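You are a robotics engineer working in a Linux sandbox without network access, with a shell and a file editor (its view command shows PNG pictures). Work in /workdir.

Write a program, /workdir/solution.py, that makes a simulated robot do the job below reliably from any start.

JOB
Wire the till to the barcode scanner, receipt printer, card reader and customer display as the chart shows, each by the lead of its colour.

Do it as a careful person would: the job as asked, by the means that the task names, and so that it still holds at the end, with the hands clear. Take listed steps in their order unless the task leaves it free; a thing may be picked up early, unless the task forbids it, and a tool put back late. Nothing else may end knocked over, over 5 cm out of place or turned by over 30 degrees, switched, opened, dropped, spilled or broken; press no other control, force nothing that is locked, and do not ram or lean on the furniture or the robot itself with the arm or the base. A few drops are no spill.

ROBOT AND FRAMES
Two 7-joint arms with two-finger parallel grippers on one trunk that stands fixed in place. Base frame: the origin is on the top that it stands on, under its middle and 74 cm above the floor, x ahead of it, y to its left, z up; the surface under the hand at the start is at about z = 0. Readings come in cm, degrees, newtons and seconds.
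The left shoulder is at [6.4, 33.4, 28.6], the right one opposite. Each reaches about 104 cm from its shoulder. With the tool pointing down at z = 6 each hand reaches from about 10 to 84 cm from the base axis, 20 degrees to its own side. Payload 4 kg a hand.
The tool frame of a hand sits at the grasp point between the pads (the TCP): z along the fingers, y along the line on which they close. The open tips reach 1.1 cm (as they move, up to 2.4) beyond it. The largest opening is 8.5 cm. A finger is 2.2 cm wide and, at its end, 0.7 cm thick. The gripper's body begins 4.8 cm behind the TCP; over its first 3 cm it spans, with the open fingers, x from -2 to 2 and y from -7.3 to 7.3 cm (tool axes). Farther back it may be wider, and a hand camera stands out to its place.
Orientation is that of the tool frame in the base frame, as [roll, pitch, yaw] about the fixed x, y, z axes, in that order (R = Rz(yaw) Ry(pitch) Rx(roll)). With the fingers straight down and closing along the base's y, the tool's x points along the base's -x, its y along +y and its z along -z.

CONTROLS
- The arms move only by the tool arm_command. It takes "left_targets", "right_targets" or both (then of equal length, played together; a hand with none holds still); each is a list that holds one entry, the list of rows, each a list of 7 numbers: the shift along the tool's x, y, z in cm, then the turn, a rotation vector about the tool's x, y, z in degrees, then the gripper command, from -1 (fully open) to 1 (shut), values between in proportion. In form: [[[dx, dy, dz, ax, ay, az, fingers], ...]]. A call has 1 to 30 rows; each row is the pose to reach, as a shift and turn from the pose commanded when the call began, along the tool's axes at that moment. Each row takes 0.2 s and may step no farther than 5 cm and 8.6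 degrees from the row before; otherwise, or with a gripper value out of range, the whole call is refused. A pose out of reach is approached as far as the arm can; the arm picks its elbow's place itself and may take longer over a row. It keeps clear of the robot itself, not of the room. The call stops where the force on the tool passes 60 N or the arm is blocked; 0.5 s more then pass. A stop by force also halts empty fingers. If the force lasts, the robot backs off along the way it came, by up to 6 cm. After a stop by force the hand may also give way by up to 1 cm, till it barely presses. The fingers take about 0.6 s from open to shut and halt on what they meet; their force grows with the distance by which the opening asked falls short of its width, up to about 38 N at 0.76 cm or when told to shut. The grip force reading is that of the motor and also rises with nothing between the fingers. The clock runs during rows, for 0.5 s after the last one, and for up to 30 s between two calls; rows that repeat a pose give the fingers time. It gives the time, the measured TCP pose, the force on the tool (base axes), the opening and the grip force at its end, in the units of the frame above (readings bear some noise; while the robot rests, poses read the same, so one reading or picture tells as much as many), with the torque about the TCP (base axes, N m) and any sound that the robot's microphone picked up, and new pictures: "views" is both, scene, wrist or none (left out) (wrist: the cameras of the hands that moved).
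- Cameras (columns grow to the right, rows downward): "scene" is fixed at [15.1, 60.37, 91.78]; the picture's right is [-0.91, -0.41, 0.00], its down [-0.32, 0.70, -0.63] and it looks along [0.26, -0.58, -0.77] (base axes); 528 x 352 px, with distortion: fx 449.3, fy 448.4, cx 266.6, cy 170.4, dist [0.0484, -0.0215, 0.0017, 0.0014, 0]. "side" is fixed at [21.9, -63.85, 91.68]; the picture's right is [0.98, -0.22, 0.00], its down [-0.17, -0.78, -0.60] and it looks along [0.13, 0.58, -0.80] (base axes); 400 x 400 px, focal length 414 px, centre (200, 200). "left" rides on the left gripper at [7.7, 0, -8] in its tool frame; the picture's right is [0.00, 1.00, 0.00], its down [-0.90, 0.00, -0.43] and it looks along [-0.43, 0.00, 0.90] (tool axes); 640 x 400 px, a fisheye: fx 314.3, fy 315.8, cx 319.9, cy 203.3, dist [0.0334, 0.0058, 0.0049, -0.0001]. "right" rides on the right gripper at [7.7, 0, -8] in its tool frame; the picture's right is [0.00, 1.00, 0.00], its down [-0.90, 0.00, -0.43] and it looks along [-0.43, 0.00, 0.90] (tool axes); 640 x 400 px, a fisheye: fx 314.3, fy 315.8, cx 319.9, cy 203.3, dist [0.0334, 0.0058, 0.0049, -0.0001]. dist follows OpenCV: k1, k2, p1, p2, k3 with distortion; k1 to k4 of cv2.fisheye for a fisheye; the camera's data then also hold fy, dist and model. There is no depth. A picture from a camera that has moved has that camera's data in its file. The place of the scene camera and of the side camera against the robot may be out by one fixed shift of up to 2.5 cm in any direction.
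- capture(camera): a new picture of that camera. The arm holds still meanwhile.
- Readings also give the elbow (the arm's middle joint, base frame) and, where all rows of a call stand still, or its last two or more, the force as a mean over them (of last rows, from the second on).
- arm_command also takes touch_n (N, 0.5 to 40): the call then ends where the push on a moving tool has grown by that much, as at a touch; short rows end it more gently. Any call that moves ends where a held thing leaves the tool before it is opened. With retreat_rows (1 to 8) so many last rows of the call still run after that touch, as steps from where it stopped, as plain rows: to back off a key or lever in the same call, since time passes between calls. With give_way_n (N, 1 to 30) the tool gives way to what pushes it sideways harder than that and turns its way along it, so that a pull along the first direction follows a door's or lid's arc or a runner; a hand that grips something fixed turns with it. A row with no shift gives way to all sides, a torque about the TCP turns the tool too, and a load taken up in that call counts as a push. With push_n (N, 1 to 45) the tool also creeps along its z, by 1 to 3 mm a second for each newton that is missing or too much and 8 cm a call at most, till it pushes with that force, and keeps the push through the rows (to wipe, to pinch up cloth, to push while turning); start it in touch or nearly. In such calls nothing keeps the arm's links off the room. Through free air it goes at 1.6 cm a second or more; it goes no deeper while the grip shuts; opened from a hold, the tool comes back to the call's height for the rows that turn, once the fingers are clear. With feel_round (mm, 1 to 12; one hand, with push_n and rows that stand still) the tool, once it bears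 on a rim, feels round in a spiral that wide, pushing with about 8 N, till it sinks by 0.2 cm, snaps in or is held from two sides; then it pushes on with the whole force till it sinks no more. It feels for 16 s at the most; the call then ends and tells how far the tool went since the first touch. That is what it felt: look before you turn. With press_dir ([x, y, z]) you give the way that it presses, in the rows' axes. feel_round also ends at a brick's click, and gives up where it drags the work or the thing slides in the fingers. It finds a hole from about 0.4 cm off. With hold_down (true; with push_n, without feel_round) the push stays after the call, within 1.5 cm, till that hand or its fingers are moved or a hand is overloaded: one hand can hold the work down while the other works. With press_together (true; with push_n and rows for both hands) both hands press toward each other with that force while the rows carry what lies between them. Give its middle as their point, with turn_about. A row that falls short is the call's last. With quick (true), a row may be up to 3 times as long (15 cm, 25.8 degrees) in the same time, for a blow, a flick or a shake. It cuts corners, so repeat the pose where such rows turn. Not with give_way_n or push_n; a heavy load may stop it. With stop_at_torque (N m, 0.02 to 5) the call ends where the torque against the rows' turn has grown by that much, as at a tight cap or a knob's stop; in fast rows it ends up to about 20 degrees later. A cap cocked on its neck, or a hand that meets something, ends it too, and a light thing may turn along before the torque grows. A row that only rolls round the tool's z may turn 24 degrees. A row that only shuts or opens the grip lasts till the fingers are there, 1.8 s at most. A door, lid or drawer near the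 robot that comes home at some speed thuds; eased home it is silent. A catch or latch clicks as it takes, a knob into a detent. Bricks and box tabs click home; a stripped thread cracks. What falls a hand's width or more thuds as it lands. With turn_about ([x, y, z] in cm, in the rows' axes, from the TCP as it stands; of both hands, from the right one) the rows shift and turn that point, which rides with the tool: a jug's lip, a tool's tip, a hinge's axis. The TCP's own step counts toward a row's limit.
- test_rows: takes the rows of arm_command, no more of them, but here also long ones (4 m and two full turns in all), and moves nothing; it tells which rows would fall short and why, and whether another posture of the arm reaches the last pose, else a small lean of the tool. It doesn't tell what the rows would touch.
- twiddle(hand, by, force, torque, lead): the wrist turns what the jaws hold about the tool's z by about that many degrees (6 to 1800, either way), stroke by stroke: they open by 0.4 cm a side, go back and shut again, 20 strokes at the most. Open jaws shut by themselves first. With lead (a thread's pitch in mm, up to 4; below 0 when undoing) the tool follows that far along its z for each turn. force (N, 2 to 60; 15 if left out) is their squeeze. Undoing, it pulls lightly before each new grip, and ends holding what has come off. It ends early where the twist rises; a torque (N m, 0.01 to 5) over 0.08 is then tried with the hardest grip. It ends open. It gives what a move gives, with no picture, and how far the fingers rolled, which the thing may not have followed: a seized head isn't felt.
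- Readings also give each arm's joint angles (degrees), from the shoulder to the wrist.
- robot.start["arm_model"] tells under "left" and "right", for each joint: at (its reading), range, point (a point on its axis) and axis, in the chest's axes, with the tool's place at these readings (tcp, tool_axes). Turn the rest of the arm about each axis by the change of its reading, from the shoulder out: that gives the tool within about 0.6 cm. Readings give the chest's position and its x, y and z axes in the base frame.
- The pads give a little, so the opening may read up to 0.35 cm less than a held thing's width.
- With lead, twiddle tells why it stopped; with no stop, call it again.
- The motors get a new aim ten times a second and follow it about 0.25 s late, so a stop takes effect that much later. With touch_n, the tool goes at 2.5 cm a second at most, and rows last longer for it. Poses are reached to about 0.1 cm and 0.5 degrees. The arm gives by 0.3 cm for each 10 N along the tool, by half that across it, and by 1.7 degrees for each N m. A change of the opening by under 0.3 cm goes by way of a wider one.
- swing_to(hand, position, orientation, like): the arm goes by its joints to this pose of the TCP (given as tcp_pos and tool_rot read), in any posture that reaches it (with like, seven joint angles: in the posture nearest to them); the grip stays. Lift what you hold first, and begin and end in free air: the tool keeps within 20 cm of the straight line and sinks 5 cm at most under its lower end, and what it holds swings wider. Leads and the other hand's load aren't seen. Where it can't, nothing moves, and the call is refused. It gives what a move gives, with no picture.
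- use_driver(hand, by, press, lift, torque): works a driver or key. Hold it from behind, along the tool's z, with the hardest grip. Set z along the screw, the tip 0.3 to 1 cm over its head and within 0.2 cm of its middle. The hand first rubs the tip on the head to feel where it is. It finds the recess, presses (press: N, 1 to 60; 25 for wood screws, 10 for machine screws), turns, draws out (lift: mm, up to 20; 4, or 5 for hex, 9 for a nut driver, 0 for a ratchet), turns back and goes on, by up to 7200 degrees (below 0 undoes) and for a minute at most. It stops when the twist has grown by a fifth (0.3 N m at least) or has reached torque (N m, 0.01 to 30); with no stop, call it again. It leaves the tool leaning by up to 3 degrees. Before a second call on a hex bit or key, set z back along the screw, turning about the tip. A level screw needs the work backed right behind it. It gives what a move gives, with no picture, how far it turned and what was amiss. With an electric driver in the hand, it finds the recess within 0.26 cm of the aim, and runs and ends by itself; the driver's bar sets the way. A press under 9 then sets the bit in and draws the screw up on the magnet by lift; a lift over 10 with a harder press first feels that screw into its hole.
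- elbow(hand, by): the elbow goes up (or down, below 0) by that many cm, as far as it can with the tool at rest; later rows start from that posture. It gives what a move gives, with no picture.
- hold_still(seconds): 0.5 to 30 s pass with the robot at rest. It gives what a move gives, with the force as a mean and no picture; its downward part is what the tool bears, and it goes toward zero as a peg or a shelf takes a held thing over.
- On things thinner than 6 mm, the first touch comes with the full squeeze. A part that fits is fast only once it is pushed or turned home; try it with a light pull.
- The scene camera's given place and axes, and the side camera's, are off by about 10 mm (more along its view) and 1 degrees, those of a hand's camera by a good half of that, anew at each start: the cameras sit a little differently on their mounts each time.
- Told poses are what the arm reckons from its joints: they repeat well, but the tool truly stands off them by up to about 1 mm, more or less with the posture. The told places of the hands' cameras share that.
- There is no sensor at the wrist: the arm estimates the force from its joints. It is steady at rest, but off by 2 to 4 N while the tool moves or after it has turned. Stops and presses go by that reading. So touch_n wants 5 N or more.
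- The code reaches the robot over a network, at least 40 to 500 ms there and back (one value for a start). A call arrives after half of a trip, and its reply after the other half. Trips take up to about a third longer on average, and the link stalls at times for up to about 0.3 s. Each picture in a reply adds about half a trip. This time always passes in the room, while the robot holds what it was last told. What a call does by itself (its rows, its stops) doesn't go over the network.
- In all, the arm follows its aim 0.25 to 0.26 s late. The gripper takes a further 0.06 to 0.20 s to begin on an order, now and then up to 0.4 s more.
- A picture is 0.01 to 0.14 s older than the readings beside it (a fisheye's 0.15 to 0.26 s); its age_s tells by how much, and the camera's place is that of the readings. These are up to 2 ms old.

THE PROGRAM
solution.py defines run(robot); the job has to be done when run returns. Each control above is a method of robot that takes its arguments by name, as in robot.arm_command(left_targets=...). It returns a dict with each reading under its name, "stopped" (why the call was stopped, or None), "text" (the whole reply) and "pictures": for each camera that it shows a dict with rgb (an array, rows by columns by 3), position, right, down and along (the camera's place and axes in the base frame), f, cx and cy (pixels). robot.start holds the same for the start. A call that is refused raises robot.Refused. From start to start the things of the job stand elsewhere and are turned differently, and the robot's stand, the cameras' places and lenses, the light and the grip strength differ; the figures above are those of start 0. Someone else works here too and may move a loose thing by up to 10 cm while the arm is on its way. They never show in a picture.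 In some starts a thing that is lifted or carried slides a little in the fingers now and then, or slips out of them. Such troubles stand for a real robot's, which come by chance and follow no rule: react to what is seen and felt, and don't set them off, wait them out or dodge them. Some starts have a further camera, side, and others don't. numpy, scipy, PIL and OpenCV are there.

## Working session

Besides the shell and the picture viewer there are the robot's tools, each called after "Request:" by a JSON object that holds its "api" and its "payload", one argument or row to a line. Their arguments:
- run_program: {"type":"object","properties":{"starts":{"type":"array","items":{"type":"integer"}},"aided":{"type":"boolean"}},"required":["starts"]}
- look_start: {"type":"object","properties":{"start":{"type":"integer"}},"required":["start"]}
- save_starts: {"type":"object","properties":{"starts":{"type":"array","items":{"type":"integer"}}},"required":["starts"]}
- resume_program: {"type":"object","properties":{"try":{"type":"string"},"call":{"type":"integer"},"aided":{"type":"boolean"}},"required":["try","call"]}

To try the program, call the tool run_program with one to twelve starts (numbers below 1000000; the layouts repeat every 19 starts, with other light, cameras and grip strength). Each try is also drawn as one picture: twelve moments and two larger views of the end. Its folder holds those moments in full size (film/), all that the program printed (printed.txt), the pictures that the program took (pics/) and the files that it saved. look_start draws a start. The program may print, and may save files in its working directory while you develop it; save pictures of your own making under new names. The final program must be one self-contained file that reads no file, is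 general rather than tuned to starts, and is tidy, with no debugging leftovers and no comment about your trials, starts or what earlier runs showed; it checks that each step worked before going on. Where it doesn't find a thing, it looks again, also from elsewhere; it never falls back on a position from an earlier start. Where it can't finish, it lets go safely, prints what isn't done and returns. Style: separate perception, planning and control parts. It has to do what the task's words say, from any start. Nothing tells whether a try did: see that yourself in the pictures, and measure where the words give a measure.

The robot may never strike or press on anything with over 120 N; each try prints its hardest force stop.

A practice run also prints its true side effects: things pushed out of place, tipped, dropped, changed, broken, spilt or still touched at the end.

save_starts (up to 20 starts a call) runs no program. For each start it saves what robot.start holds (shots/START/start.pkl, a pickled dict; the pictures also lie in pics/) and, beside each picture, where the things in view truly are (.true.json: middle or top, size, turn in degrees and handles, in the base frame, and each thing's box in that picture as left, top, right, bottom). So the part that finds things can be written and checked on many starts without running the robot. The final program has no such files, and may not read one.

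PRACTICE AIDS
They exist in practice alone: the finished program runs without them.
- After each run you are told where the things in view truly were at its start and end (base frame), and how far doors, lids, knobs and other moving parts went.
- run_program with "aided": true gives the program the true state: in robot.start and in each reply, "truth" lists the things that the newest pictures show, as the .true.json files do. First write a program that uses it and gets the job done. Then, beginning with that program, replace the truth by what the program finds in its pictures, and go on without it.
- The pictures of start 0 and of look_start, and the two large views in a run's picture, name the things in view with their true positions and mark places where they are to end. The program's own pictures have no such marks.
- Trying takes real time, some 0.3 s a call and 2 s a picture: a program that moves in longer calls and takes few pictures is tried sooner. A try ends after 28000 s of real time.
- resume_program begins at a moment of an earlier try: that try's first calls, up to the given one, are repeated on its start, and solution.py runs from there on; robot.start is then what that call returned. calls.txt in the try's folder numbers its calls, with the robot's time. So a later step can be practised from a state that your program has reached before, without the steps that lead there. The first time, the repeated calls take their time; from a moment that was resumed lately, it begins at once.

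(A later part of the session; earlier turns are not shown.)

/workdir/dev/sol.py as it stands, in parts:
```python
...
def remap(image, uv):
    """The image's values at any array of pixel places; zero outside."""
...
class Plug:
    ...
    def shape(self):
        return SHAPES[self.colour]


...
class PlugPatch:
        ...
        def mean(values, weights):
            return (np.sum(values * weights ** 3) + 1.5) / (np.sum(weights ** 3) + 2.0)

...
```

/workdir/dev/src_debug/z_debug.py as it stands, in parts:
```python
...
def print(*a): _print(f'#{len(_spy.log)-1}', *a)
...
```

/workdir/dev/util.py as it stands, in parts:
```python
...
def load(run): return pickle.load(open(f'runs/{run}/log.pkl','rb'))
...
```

View /tmp/g165.png

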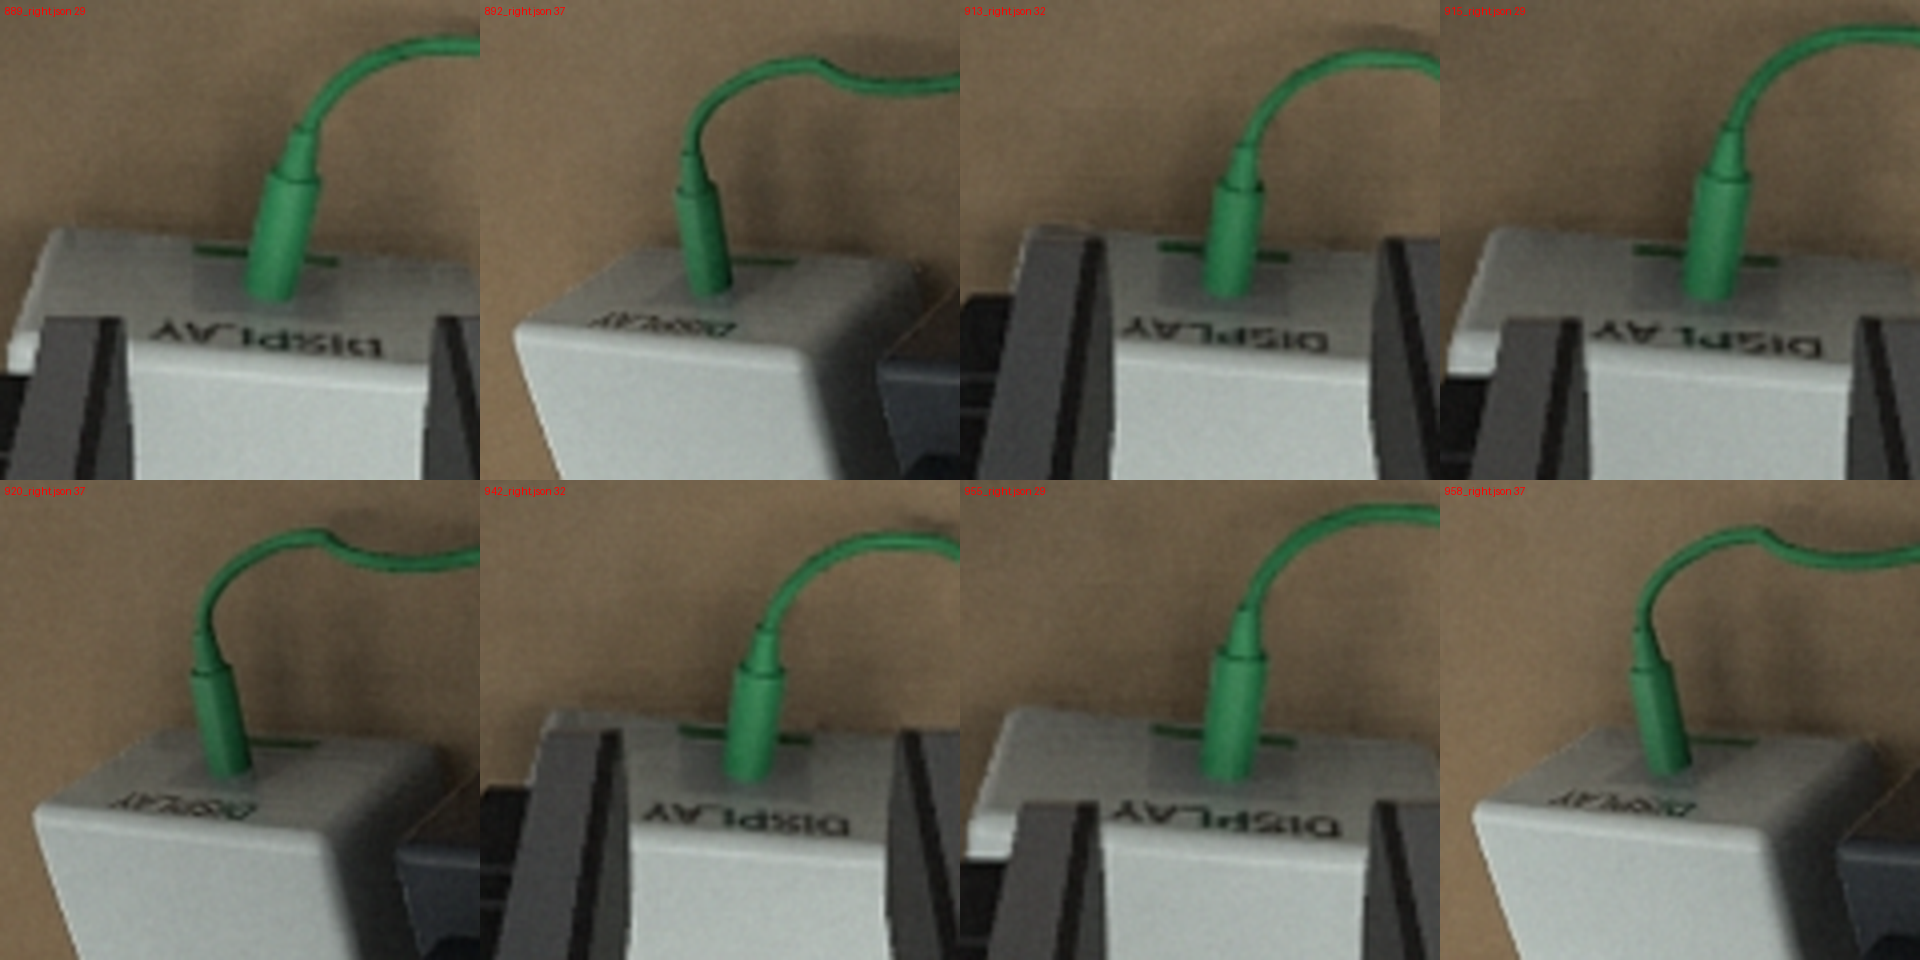

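View /tmp/g175.png

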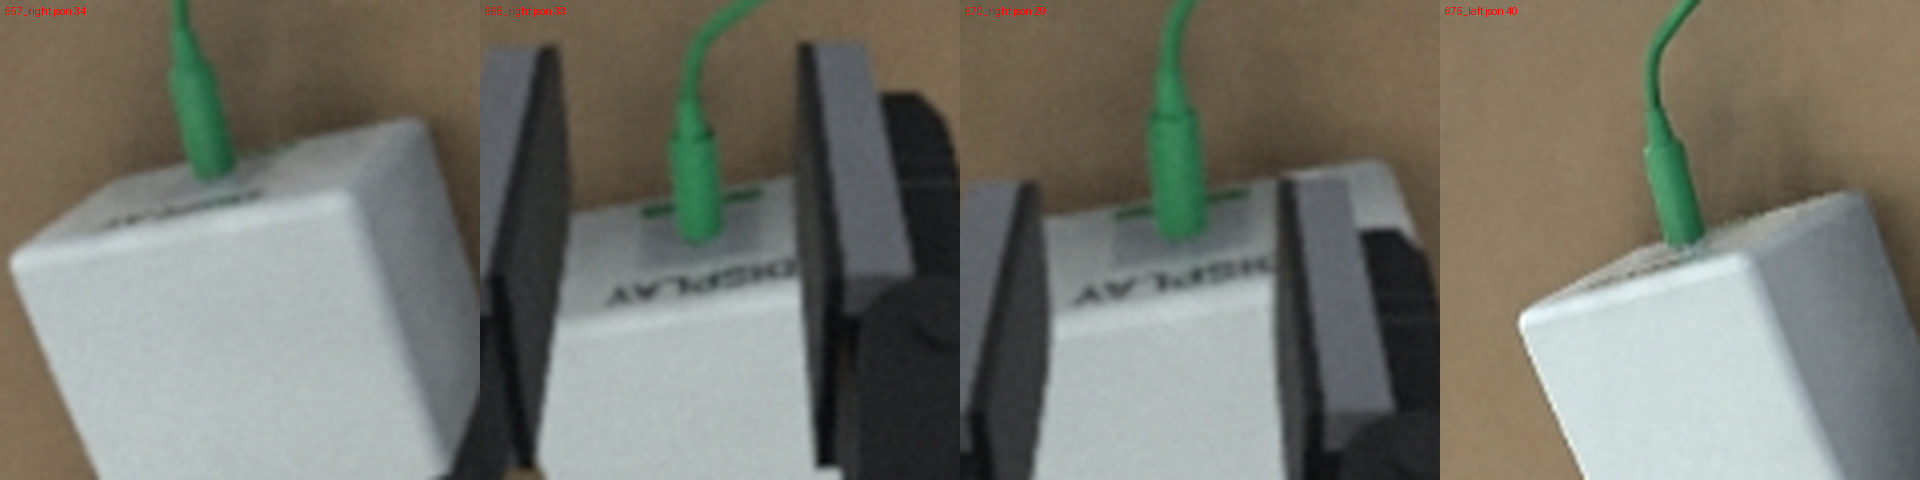

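```bash
cd /workdir; sed -n 1036,1100p solution.py; sed -n 1186,1222p solution.py; grep -n "def check_ports" -A28 solution.py
```

```text
        self.sockets, self.ports = [], {port: replace(socket, views=[]) for port, socket in self.ports.items()}

    def open_ports(self, colour=None):
        return [port for port in self.ports if port not in self.filled and colour in (None, port[0])]

    def refresh(self, port, view):
        """Measures a port's socket anew. False if it isn't seen about where it was; a moved device is followed."""
        old = self.ports[port]

        def matches(socket):
            return (socket.shape == old.shape and np.linalg.norm(socket.p - old.p) < 2.5
                    or (socket.stripe, DEVICE) == port)

        guesses = (replace(old, p=old.p + by * ahead(old.heading)) for by in (0.0, 0.5, -0.5, 1.0, -1.0))
        seen = (next(filter(None, (measure_socket(view, guess) for guess in guesses)), None)
                or next(filter(matches, find_sockets(view)), None))
        if seen is None:
            return False
        moved = np.linalg.norm(seen.p - old.p)
        self.ports[port] = replace(combined(old, seen) if moved < 0.4 else seen, views=[])
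        if port[1] == TILL and moved < 0.8:
            self.ports[port] = replace(self.ports[port], heading=old.heading)
        return moved < 2.5

    def check(self, port, view, mark=False):
        """Whether the view shows the port's plug in its socket; reopens the port if it shows the socket empty.

        With mark, the plug has just snapped in, and where it sits is the mark for later checks.
        """
        socket = self.ports[port]
        if view is None or not shows(view, Plug(port[0], seated_pose(socket))):
            return False
        sits = seating(view, socket, port[0])
        gap, aside, skew = (np.inf, 0.0, 0.0) if sits is None else sits
        self.proud.pop(port, None)
        if gap < 0.65:
            if mark and abs(skew) < MOST_SKEW:
                self.ports[port] = replace(socket, p=socket.face(-aside, 0.0) - gap * ahead(socket.heading))
            elif gap > MOST_GAP or abs(skew) > MOST_SKEW:
                self.proud[port] = gap
            return True
        self.refresh(port, view)
        if self.ports[port] is not socket:
            self.filled.discard(port)
        elif port[1] == DEVICE:
            self.follow_plug(port, view)
        elif gap < 1.5:
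            self.proud[port] = gap
        return False

    def follow_plug(self, port, view):
        """Follows a device that was dragged by its plug; a view from elsewhere has to bear that out.

        The plug turns in its hole before it turns the device.
        """
        socket = self.ports[port]
        fits = [fit_plug([view], guess, ON_DESK) for guess in plug_guesses(view, port[0], SOCKET_HEIGHT)
                if np.linalg.norm(guess.pose.p - socket.p) < 7.0 and abs(wrap(guess.pose.heading - socket.heading)) < 40.0]
        plug = max(fits, key=lambda fit: fit.score, default=None)
        if plug is not None and plug.score > DOUBTFUL:
            heading = plug.pose.heading - float(np.clip(wrap(plug.pose.heading - socket.heading), -PLAY, PLAY))
            self.ports[port] = replace(socket, p=plug.pose.carry((plug.shape.length / 2, 0, 0)), heading=heading)

    def blocks(self, with_plugs):
        """Boxes on the desk that cover the appliances and the seated plugs: (frame, half sizes)."""


def shows(view, plug):
    """Whether the view has the plug's place in plain sight."""
    corners = plug.pose.carry(np.concatenate(plug_parts(plug.shape)))
    return view.distance(plug.pose.p) < 36.0 and view.sees(corners).all()


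def in_line(view, point, seat):
    """Whether a point lies on the camera's line of sight to a plug at the seat."""
    rays = seat.carry(grid(np.arange(-2.4, 1.5, 0.6), [0.0], [0.0])) - view.pose.p
    return np.min(np.linalg.norm(np.cross(point - view.pose.p, rays), axis=1) / np.linalg.norm(rays, axis=1)) < 1.5


def seating(view, socket, colour):
    """How far a plug stands out of its socket, to the left and askew; None if the view shows no plug there."""
    seat = seated_pose(socket)
    guesses = (seated_pose(replace(socket, heading=socket.heading + skew), short)
               for skew, short in ((0.0, 0.0), (-12.0, 0.3), (12.0, 0.3)))
    plug = max((fit_plug([view], Plug(colour, guess), (0.8, 0.5, 0.03, 0.0, 1.0, 8.0)) for guess in guesses),
               key=lambda fit: fit.score - 0.01 * abs(seat.step_to(fit.pose)[5]))
    return seat.step_to(plug.pose)[[0, 1, 5]] * (-1, 1, 1) if plug.score > DOUBTFUL else None

# ======================================================================================
# Planning: postures of the arms
# ======================================================================================

SIDE = {"left": 1.0, "right": -1.0}
SHOULDER = np.array([6.0, 33.0, 28.6])
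UPPER_ARM, FOREARM, WRIST_TO_TCP = 42.08, 31.43, 30.95
JOINT_LOW = np.array([-175.0, -126.0, -175.0, 2.0, -175.0, -117.0, -175.0])
JOINT_HIGH = np.array([175.0, 126.0, 175.0, 145.0, 175.0, 117.0, 175.0])
SWIVELS = np.arange(-50.0, 71.0, 5.0)       # of the elbow about the line from shoulder to wrist; + is outward
PARKS = ((24.0, 58.0, 30.0), (28.0, 40.0, 32.0))    # for the left hand, as are the places to change posture at
HUBS = ((41.0, 18.0, 31.0), (32.0, 62.0, 31.0), (46.0, 36.0, 34.0))
MOST_DEPTH = 26.0                           # how far behind the row's front the TCP may go; a wall stands there

2104:    def check_ports(self):
2105-        """Looks at all plugged ports; gives those that weren't seen to hold their plug.
2106-
2107-        These count as empty where as many plugs were heard to come out.
2108-        """
2109-        unsure, self.pops = set(self.bench.filled), self.rig.heard("pop")
2110-        for port, aside in product(sorted(unsure, key=lambda port: self.bench.ports[port].p[1]), (0.0, 8.0, -8.0)):
2111-            if port in unsure & self.bench.filled:
2112-                view = self.rig.look_from(socket_view_pose(self.bench.ports[port], aside, 6.0, 20.0, -8.0))
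2113-                unsure = {other for other in unsure if not self.bench.check(other, view)}
2114-        if len(unsure & self.bench.filled) <= self.plugs_lost():
2115-            self.bench.filled -= unsure
2116-        return unsure
2117-
2118-    def plugs_lost(self):
2119-        """How many more ports count as filled than plugs were heard to go in and stay."""
2120-        return len(self.bench.filled) - self.rig.heard("snap") + self.rig.heard("pop")
2121-
2122-    # ---- taking a plug and laying it down ----
2123-
2124-    def grip(self, arm, plug, grasp):
2125-        """Shuts the fingers in the grasp, and checks by their width that they hold something."""
2126-        self.bench.tried.append(grasp.frame.p)
2127-        arm.close_on(grasp.tool, grasp)
2128-        if arm.opening < 0.1:
2129-            raise Setback(f"the fingers missed the {plug.colour} lead")
2130-        self.load = Load(arm, plug, grasp, square_in_hand(arm.pose, plug))
2131-
2132-    def lift(self):
```

```bash
cd /workdir; grep -n "MOST_SKEW\|^PLAY\|MOST_GAP" solution.py | head; grep -n "^class View" -A60 solution.py | head -110; sed -n 1,80p solution.py
```

```text
935:MOST_GAP, MOST_SKEW = 0.15, 4.0     # of a plug that is fully home
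936:PLAY = 6.5                          # how far a plug turns in its hole under a light pull
1072:            if mark and abs(skew) < MOST_SKEW:
1074:            elif gap > MOST_GAP or abs(skew) > MOST_SKEW:
220:class View:
221-    """A hand camera's picture, with the camera's true place in the base frame."""
222-
223-    def __init__(self, picture, camera, opening):
224-        self.rgb = np.asarray(picture["rgb"], np.float32)
225-        self.camera, self.opening = camera, opening
226-        self.tool = told_camera(picture) @ camera.told.inverse()
227-        self.pose = self.tool @ camera.true
228-
229-    def project(self, points):
230-        return self.camera.lens.project(self.pose.local(points))
231-
232-    def rays(self, uv):
233-        return self.camera.lens.rays(uv) @ self.pose.R.T
234-
235-    def sample(self, image, points):
236-        return remap(image, self.project(points))
237-
238-    def distance(self, point):
239-        return float(np.linalg.norm(point - self.pose.p))
240-
241-    def on_desk(self, point):
242-        """The place on the desk that lies behind a point, as the camera sees it."""
243-        return self.pose.p + (point - self.pose.p) * self.pose.p[2] / (self.pose.p[2] - point[2])
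244-
245-    def sees(self, points):
246-        return self.sample(self.free, points) > 0.99
247-
248-    def plane(self, z, reach, pitch):
249-        """A square grid of points at one height, round the place under the camera."""
250-        span = np.arange(-reach, reach, pitch)
251-        return (grid(span, span, [z]) + self.pose.p * (1, 1, 0)).reshape(len(span), len(span), 3)
252-
253-    @cached_property
254-    def chroma(self):
255-        return log_chroma(self.rgb) - self.camera.desk.astype(np.float32)
256-
257-    @cached_property
258-    def colour(self):
259-        return colourfulness(self.chroma)
260-
261-    @cached_property
262-    def any_colour(self):
263-        return np.max(list(self.colour.values()), axis=0)
264-
265-    @cached_property
266-    def near_colour(self):
267-        """Each colour's map widened over its blurred fringe."""
268-        return {name: cv2.dilate(image, np.ones((3, 3))) for name, image in self.colour.items()}
269-
270-    @cached_property
271-    def depth_inside(self):
272-        """For each colour, how many pixels deep inside a patch of that colour each pixel lies."""
273-        return {name: cv2.distanceTransform((image * self.free > 0.4).astype(np.uint8), cv2.DIST_L2, 5)
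274-                for name, image in self.colour.items()}
275-
276-    @cached_property
277-    def things(self):
278-        """Over 0.5 where the picture shows anything but the desk: lead colours and greys."""
279-        desk = self.camera.desk.astype(np.float32)
280-        return np.maximum(self.any_colour, 0.75 * (self.chroma @ -desk) / (desk @ desk))
"""Wire a till to its four devices with the coloured leads that lie in front of them.

Lengths are in cm, angles in degrees, forces in N. A heading is a direction on the desk,
counted from the base's x toward its y.
"""
from collections import Counter
from contextlib import suppress
from dataclasses import dataclass, field, replace
from functools import cache, cached_property, reduce
from itertools import combinations, islice, permutations, product

import cv2
import numpy as np
from scipy import ndimage
from scipy.optimize import least_squares
from scipy.spatial.transform import Rotation
from scipy.special import ndtr

HANDS = ("left", "right")
TILL, DEVICE = "till", "device"     # the two ends of a lead
UP = np.array([0.0, 0.0, 1.0])


# ======================================================================================
# Geometry and the parts' dimensions
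# ======================================================================================

@dataclass(frozen=True)
class Shape:
    """A type of plug and its hole. The plug's origin is the middle of its body, x toward the tip."""
    length: float
    width: float
    height: float
    tip: float
    hole: tuple
    round: bool = False


FLAT = Shape(2.6, 1.7, 1.1, 1.0, (1.33, 0.58))
BLOCK = Shape(2.6, 1.6, 1.4, 1.4, (1.32, 0.92))
BARREL = Shape(2.6, 1.2, 1.2, 1.1, (0.68, 0.68), round=True)
SHAPES = {"red": FLAT, "yellow": FLAT, "blue": BLOCK, "green": BARREL}
COLOURS = tuple(SHAPES)
BOOT = (1.1, 0.42, 0.26)        # strain relief: length, radius at the body and at the cable
CABLE_RADIUS = 0.2
LEAD_LENGTH = 62.0
LEAD_REACH = 45.0               # how far apart the two plugs of a lead may be taken
NEARLY_TAUT = 53.0              # how much of a lead can be drawn straight without a pull on its plugs
SOCKET_HEIGHT = 2.8
PLATE = (3.22, 2.49)
STRIPE = (3.4, 0.62, -1.78)     # a device's colour stripe: width, height, middle under the hole
FRONT_HEIGHT, DEPTH = 6.1, 14.0
# What stands round a socket: its width, and the setback and height of its tall part.
TILL_OUTLINE = (7.8, 6.5, 19.5)
DEVICE_OUTLINES = {"red": (8.5, 3.0, 13.2), "yellow": (12.5, 2.5, 9.5),
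                   "blue": (9.5, 1.5, 8.1), "green": (10.5, 3.0, 14.6)}
PAD_HALF = 1.1
WIDE_OPEN = 8.54


def wrap(angle):
    return (np.asarray(angle, float) + 180.0) % 360.0 - 180.0


def ahead(heading):
    return np.array([np.cos(np.radians(heading)), np.sin(np.radians(heading)), 0.0])


def leftward(heading):
    return ahead(heading + 90.0)


def turn(rotvec):
    return Rotation.from_rotvec(rotvec, degrees=True).as_matrix()


def grid(*axes):
    return np.stack(np.meshgrid(*axes, indexing="ij"), -1).reshape(-1, len(axes))
```

View /workdir/runs/033_start175/pics/675_left.png

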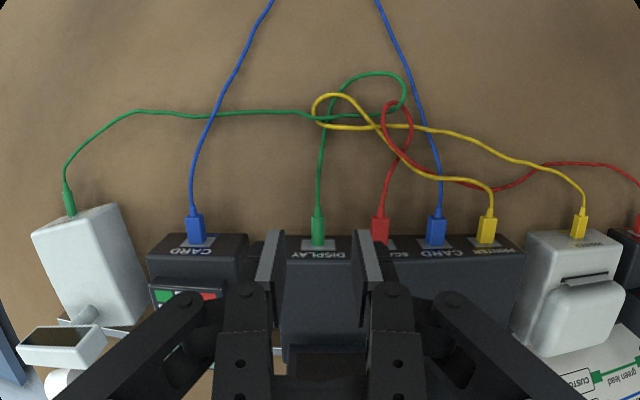

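```bash
cd /workdir; cat > /tmp/edge.py <<'E'
import json, numpy as np, cv2
from scipy.ndimage import map_coordinates
def cam(f):
    c=json.load(open(f+'.json')); return c
def project(c,P):
    d=P-np.array(c['position']); x,y,z=d@np.array(c['right']),d@np.array(c['down']),d@np.array(c['along'])
    r=np.hypot(x,y); th=np.arctan2(r,z); k=c['dist']
    t=th*(1+k[0]*th**2+k[1]*th**4+k[2]*th**6+k[3]*th**8)
    return c['cx']+c['f']*t*x/r, c['cy']+c.get('fy',c['f'])*t*y/r
def ortho(f,centre,z,half=9,pitch=0.04):
    c=cam(f); im=cv2.imread(f+'.png').astype(np.float32)
    s=np.arange(-half,half,pitch)
    X,Y=np.meshgrid(centre[0]-s,centre[1]-s,indexing='ij')
    u,v=project(c,np.stack([X,Y,np.full_like(X,z)],-1))
    return cv2.remap(im,u.astype(np.float32),v.astype(np.float32),cv2.INTER_CUBIC),X,Y
tiles=[]
for f,cen in [('runs/033_start175/pics/675_left',(43,-46)),('runs/033_start175/pics/657_right',(43,-46)),('runs/033_start165/pics/958_right',(45,-23)),('runs/033_start165/pics/920_right',(45,-23))]:
    o,X,Y=ortho(f,cen,6.0)
    g=cv2.GaussianBlur(o.mean(2),(0,0),2)
    pts=[]
    for j in range(o.shape[1]):
        if 1.5<abs(Y[0,j]-cen[1]+ (0.5 if cen[1]<-40 else 0))<3.3:
            col=g[:,j]; d=-np.gradient(col); d[:120]=0
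            i=int(np.argmax(d)); pts.append((Y[i,j],X[i,j])); o[i,j]=(0,0,255)
    pts=np.array(pts); a,b=np.polyfit(pts[:,0],pts[:,1],1)
    print(f,'front normal heading %.1f (=turned %.1f)'%(-np.degrees(np.arctan(a)),-90-np.degrees(np.arctan(a))),'x at middle %.2f'%(a*(cen[1]-(0.5 if cen[1]<-40 else 0))+b),'rms %.2f'%np.std(pts[:,1]-a*pts[:,0]-b))
    tiles.append(o)
cv2.imwrite('/tmp/ortho.png',np.hstack(tiles).clip(0,255))
E
python /tmp/edge.py
```

```text
runs/033_start175/pics/675_left front normal heading 11.5 (=turned -78.5) x at middle 40.09 rms 0.07
runs/033_start175/pics/657_right front normal heading 13.0 (=turned -77.0) x at middle 37.72 rms 0.44
runs/033_start165/pics/958_right front normal heading 0.8 (=turned -89.2) x at middle 43.67 rms 0.03
runs/033_start165/pics/920_right front normal heading 0.6 (=turned -89.4) x at middle 43.68 rms 0.03[ WARN:0@0.604] global loadsave.cpp:1063 imwrite_ Unsupported depth image for selected encoder is fallbacked to CV_8U.
```

View /tmp/ortho.png

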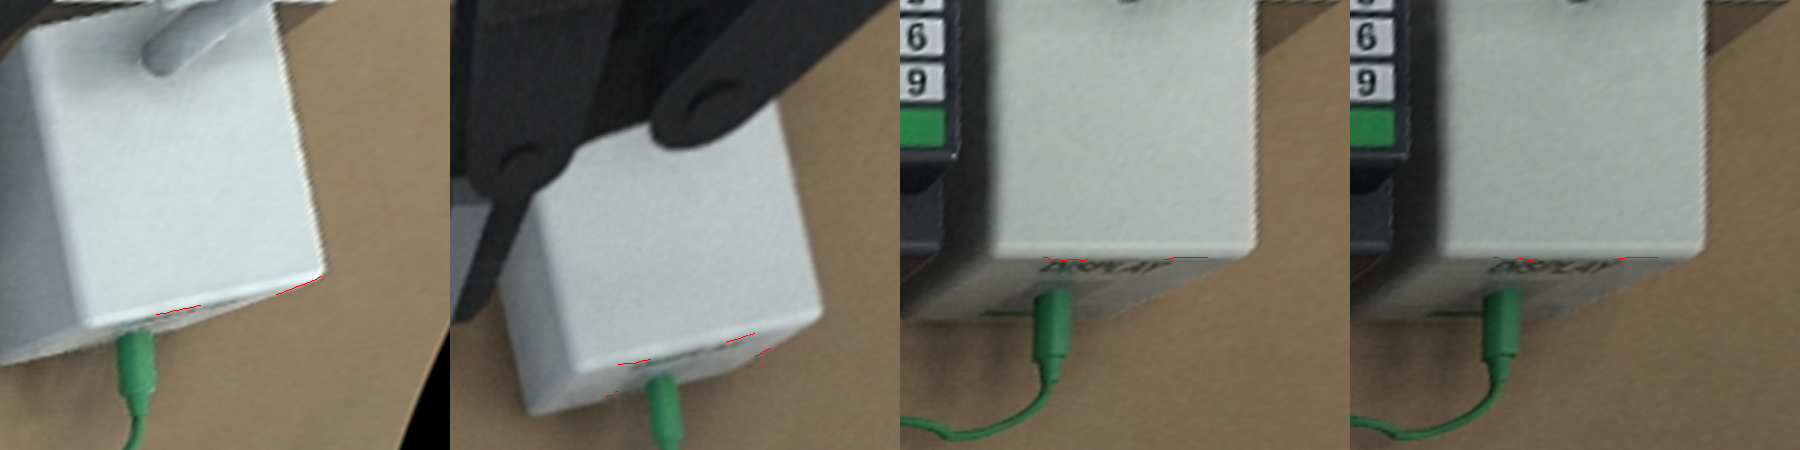

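```bash
cd /workdir; cmp solution.py runs/033_start175/solution.py && cmp solution.py runs/032_start152/solution.py && echo "same as tried"; grep -n -i "open(\|pickle\|imwrite\|\.save\|truth\|debug\|trial\|earlier run\|start [0-9]\|TODO\|import os\|sleep" solution.py; grep -n "print(" solution.py; grep -n -i "chart" solution.py; sed -n 975,1036p solution.py; cat runs/03[23]_*/printed.txt | sort | uniq -c | sort -rn; grep -l "Starting" runs/03[23]_*/printed.txt | wc -l
```

```text
same as tried
1378:def footprint(plug, along=0.0):
1385:    return [Grasp(footprint(plug, station), width, width + slack) for slack in (1.6, 1.1, 0.75) for station in stations]
1506:        grasp = Grasp(footprint(plug, station), width, width + 0.6, tilt=(np.clip(roll + 8.0 * np.sign(roll), -38, 38), 0))
1530:    return [tool_pose(footprint(plug).p + 4.0 * ahead(heading) + TRAVEL_HEIGHT * UP, heading)
1687:            cost = (taken_area(views, footprint(there), (-2.6, 2.8), (-2.4, 2.5), plug.colour, fine=False)
1689:                    + 0.3 * taken_area(views, footprint(there), (-1.8, 1.2), (-2.4, 2.5), fine=False)
1690:                    + 6.0 * any_within(others, footprint(there), 3.5, 3.2) + 2.0 * bench.tries(there.pose.p)
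1726:    spots = [(footprint(plug, x).p, r) for x, r in ((0.0, plug.shape.width / 2), (-2.5, BOOT[2]), (1.8, 0.5))]
1795:    return (Grasp(footprint(plug, 1.2), height, height + 1.4, tilt=(0.0, 25.0)),
1796:            Grasp(footprint(plug, -1.0), width, width + 1.2))
2494:                print(f"Starting over from a fresh look: {setback}.")
2509:    print("Not done: " + "; ".join(missing) if missing else "All four leads are plugged in at both ends.")
        best = min(self.sockets, key=lambda s: s.error, default=None)
        return best and replace(best, heading=float(np.median([s.heading for s in self.sockets])), views=[])

    def stands_alone(self, socket):
        return all(other is socket or np.linalg.norm(other.p - socket.p) > 7.5 for other in self.sockets)

    def till_sockets(self):
        """The sockets that stand close together on one front, with that front's heading."""
        close = [s for s in self.sockets if not self.stands_alone(s)]

        def row_of(socket):
            places = seated_pose(socket).local([s.p for s in close]) - (socket.shape.length / 2, 0.0, 0.0)
            return [s for s, (x, y, _) in zip(close, places) if abs(x) < 0.8 + 0.06 * abs(y) and abs(y) < 21.0]

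        row = max(map(row_of, close), key=len, default=[])
        if len(row) < len(COLOURS):
            return row
        row = sorted(row, key=lambda s: s.error)[:len(COLOURS)]
        points = np.array([s.p for s in row])
        normal = np.linalg.svd(points[:, :2] - points[:, :2].mean(axis=0))[2][1]
        normal *= np.sign(normal @ ahead(row[0].heading)[:2])
        return [replace(s, heading=float(np.degrees(np.arctan2(normal[1], normal[0])))) for s in row]

    def device_socket(self, colour):
        matching = (s for s in self.sockets if s.stripe == colour)
        return min(matching, key=lambda s: (not self.stands_alone(s), s.error), default=None)

    def row(self):
        """The till's sockets and then the devices' own, once all eight are found; before that, none."""
        till, devices = self.till_sockets(), [self.device_socket(colour) for colour in COLOURS]
        if None in devices or Counter(s.shape for s in till) != Counter(SHAPES.values()):
            return []
        return till + devices if min(np.linalg.norm(t.p - d.p) for t, d in product(till, devices)) > 2.5 else []

    def lookalikes(self):
        """The sockets that only their labels tell apart, from right to left."""
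        row = self.row()
        return sorted((s for s in row if sum(other.shape == s.shape for other in row) > 2), key=lambda s: s.p[1])

    def work_out_wiring(self, margin):
        """Pairs each device with the till's socket that bears the same word. False if not by that margin."""
        row = self.row()
        till, devices, words = row[:len(COLOURS)], row[len(COLOURS):], {s: label_of(s) for s in row}
        ranking = sorted(((sum(likeness(words[t], words[d]) for t, d in zip(order, devices)), order)
                          for order in permutations(till)
                          if all(t.shape == d.shape for t, d in zip(order, devices))), key=lambda r: -r[0])
        if not row or ranking[0][0] - ranking[1][0] < margin:
            return False
        for colour, socket, device in zip(COLOURS, ranking[0][1], devices):
            self.ports[colour, TILL], self.ports[colour, DEVICE] = socket, device
        self.plugs = [plug for plug in self.plugs if self.before_row(plug.pose.p, plug.view)]
        return True

    def close_survey(self):
        """Notes the leads that lie over an appliance, and then drops the sockets' pictures."""
        views = {view for socket in self.ports.values() for view in socket.views}
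        for colour in COLOURS:
            places = [place for view, socket in product(views, self.ports.values())
                      for place in draped_on(view, socket, colour)]
            if len(places) > 15:
                self.drapes[colour] = np.median(places, axis=0)
        self.sockets, self.ports = [], {port: replace(socket, views=[]) for port, socket in self.ports.items()}
     23 All four leads are plugged in at both ends.
      4 Starting over from a fresh look: the left fingers came down on something.
      3 Starting over from a fresh look: there is no way to get at the red plug.
      2 Starting over from a fresh look: there is no way to get at the yellow plug.
      2 Starting over from a fresh look: there is no way to get at the blue plug.
      1 Starting over from a fresh look: the right hand was held up on its way.
      1 Starting over from a fresh look: the right fingers were stopped as they shut.
      1 Starting over from a fresh look: the red lead is caught.
      1 Starting over from a fresh look: the green lead is caught.
      1 Starting over from a fresh look: the fingers don't hold the red plug by its sides.
      1 Starting over from a fresh look: the fingers don't hold the green plug by its sides.
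      1 Starting over from a fresh look: the fingers don't hold the blue plug by its sides.
      1 Starting over from a fresh look: the blue plug no longer lies on its side.
      1 Starting over from a fresh look: the blue plug has slipped in the fingers.
      1 Starting over from a fresh look: the blue lead is caught.
      1 Not done: the green lead isn't seen to be home in the device
11
```

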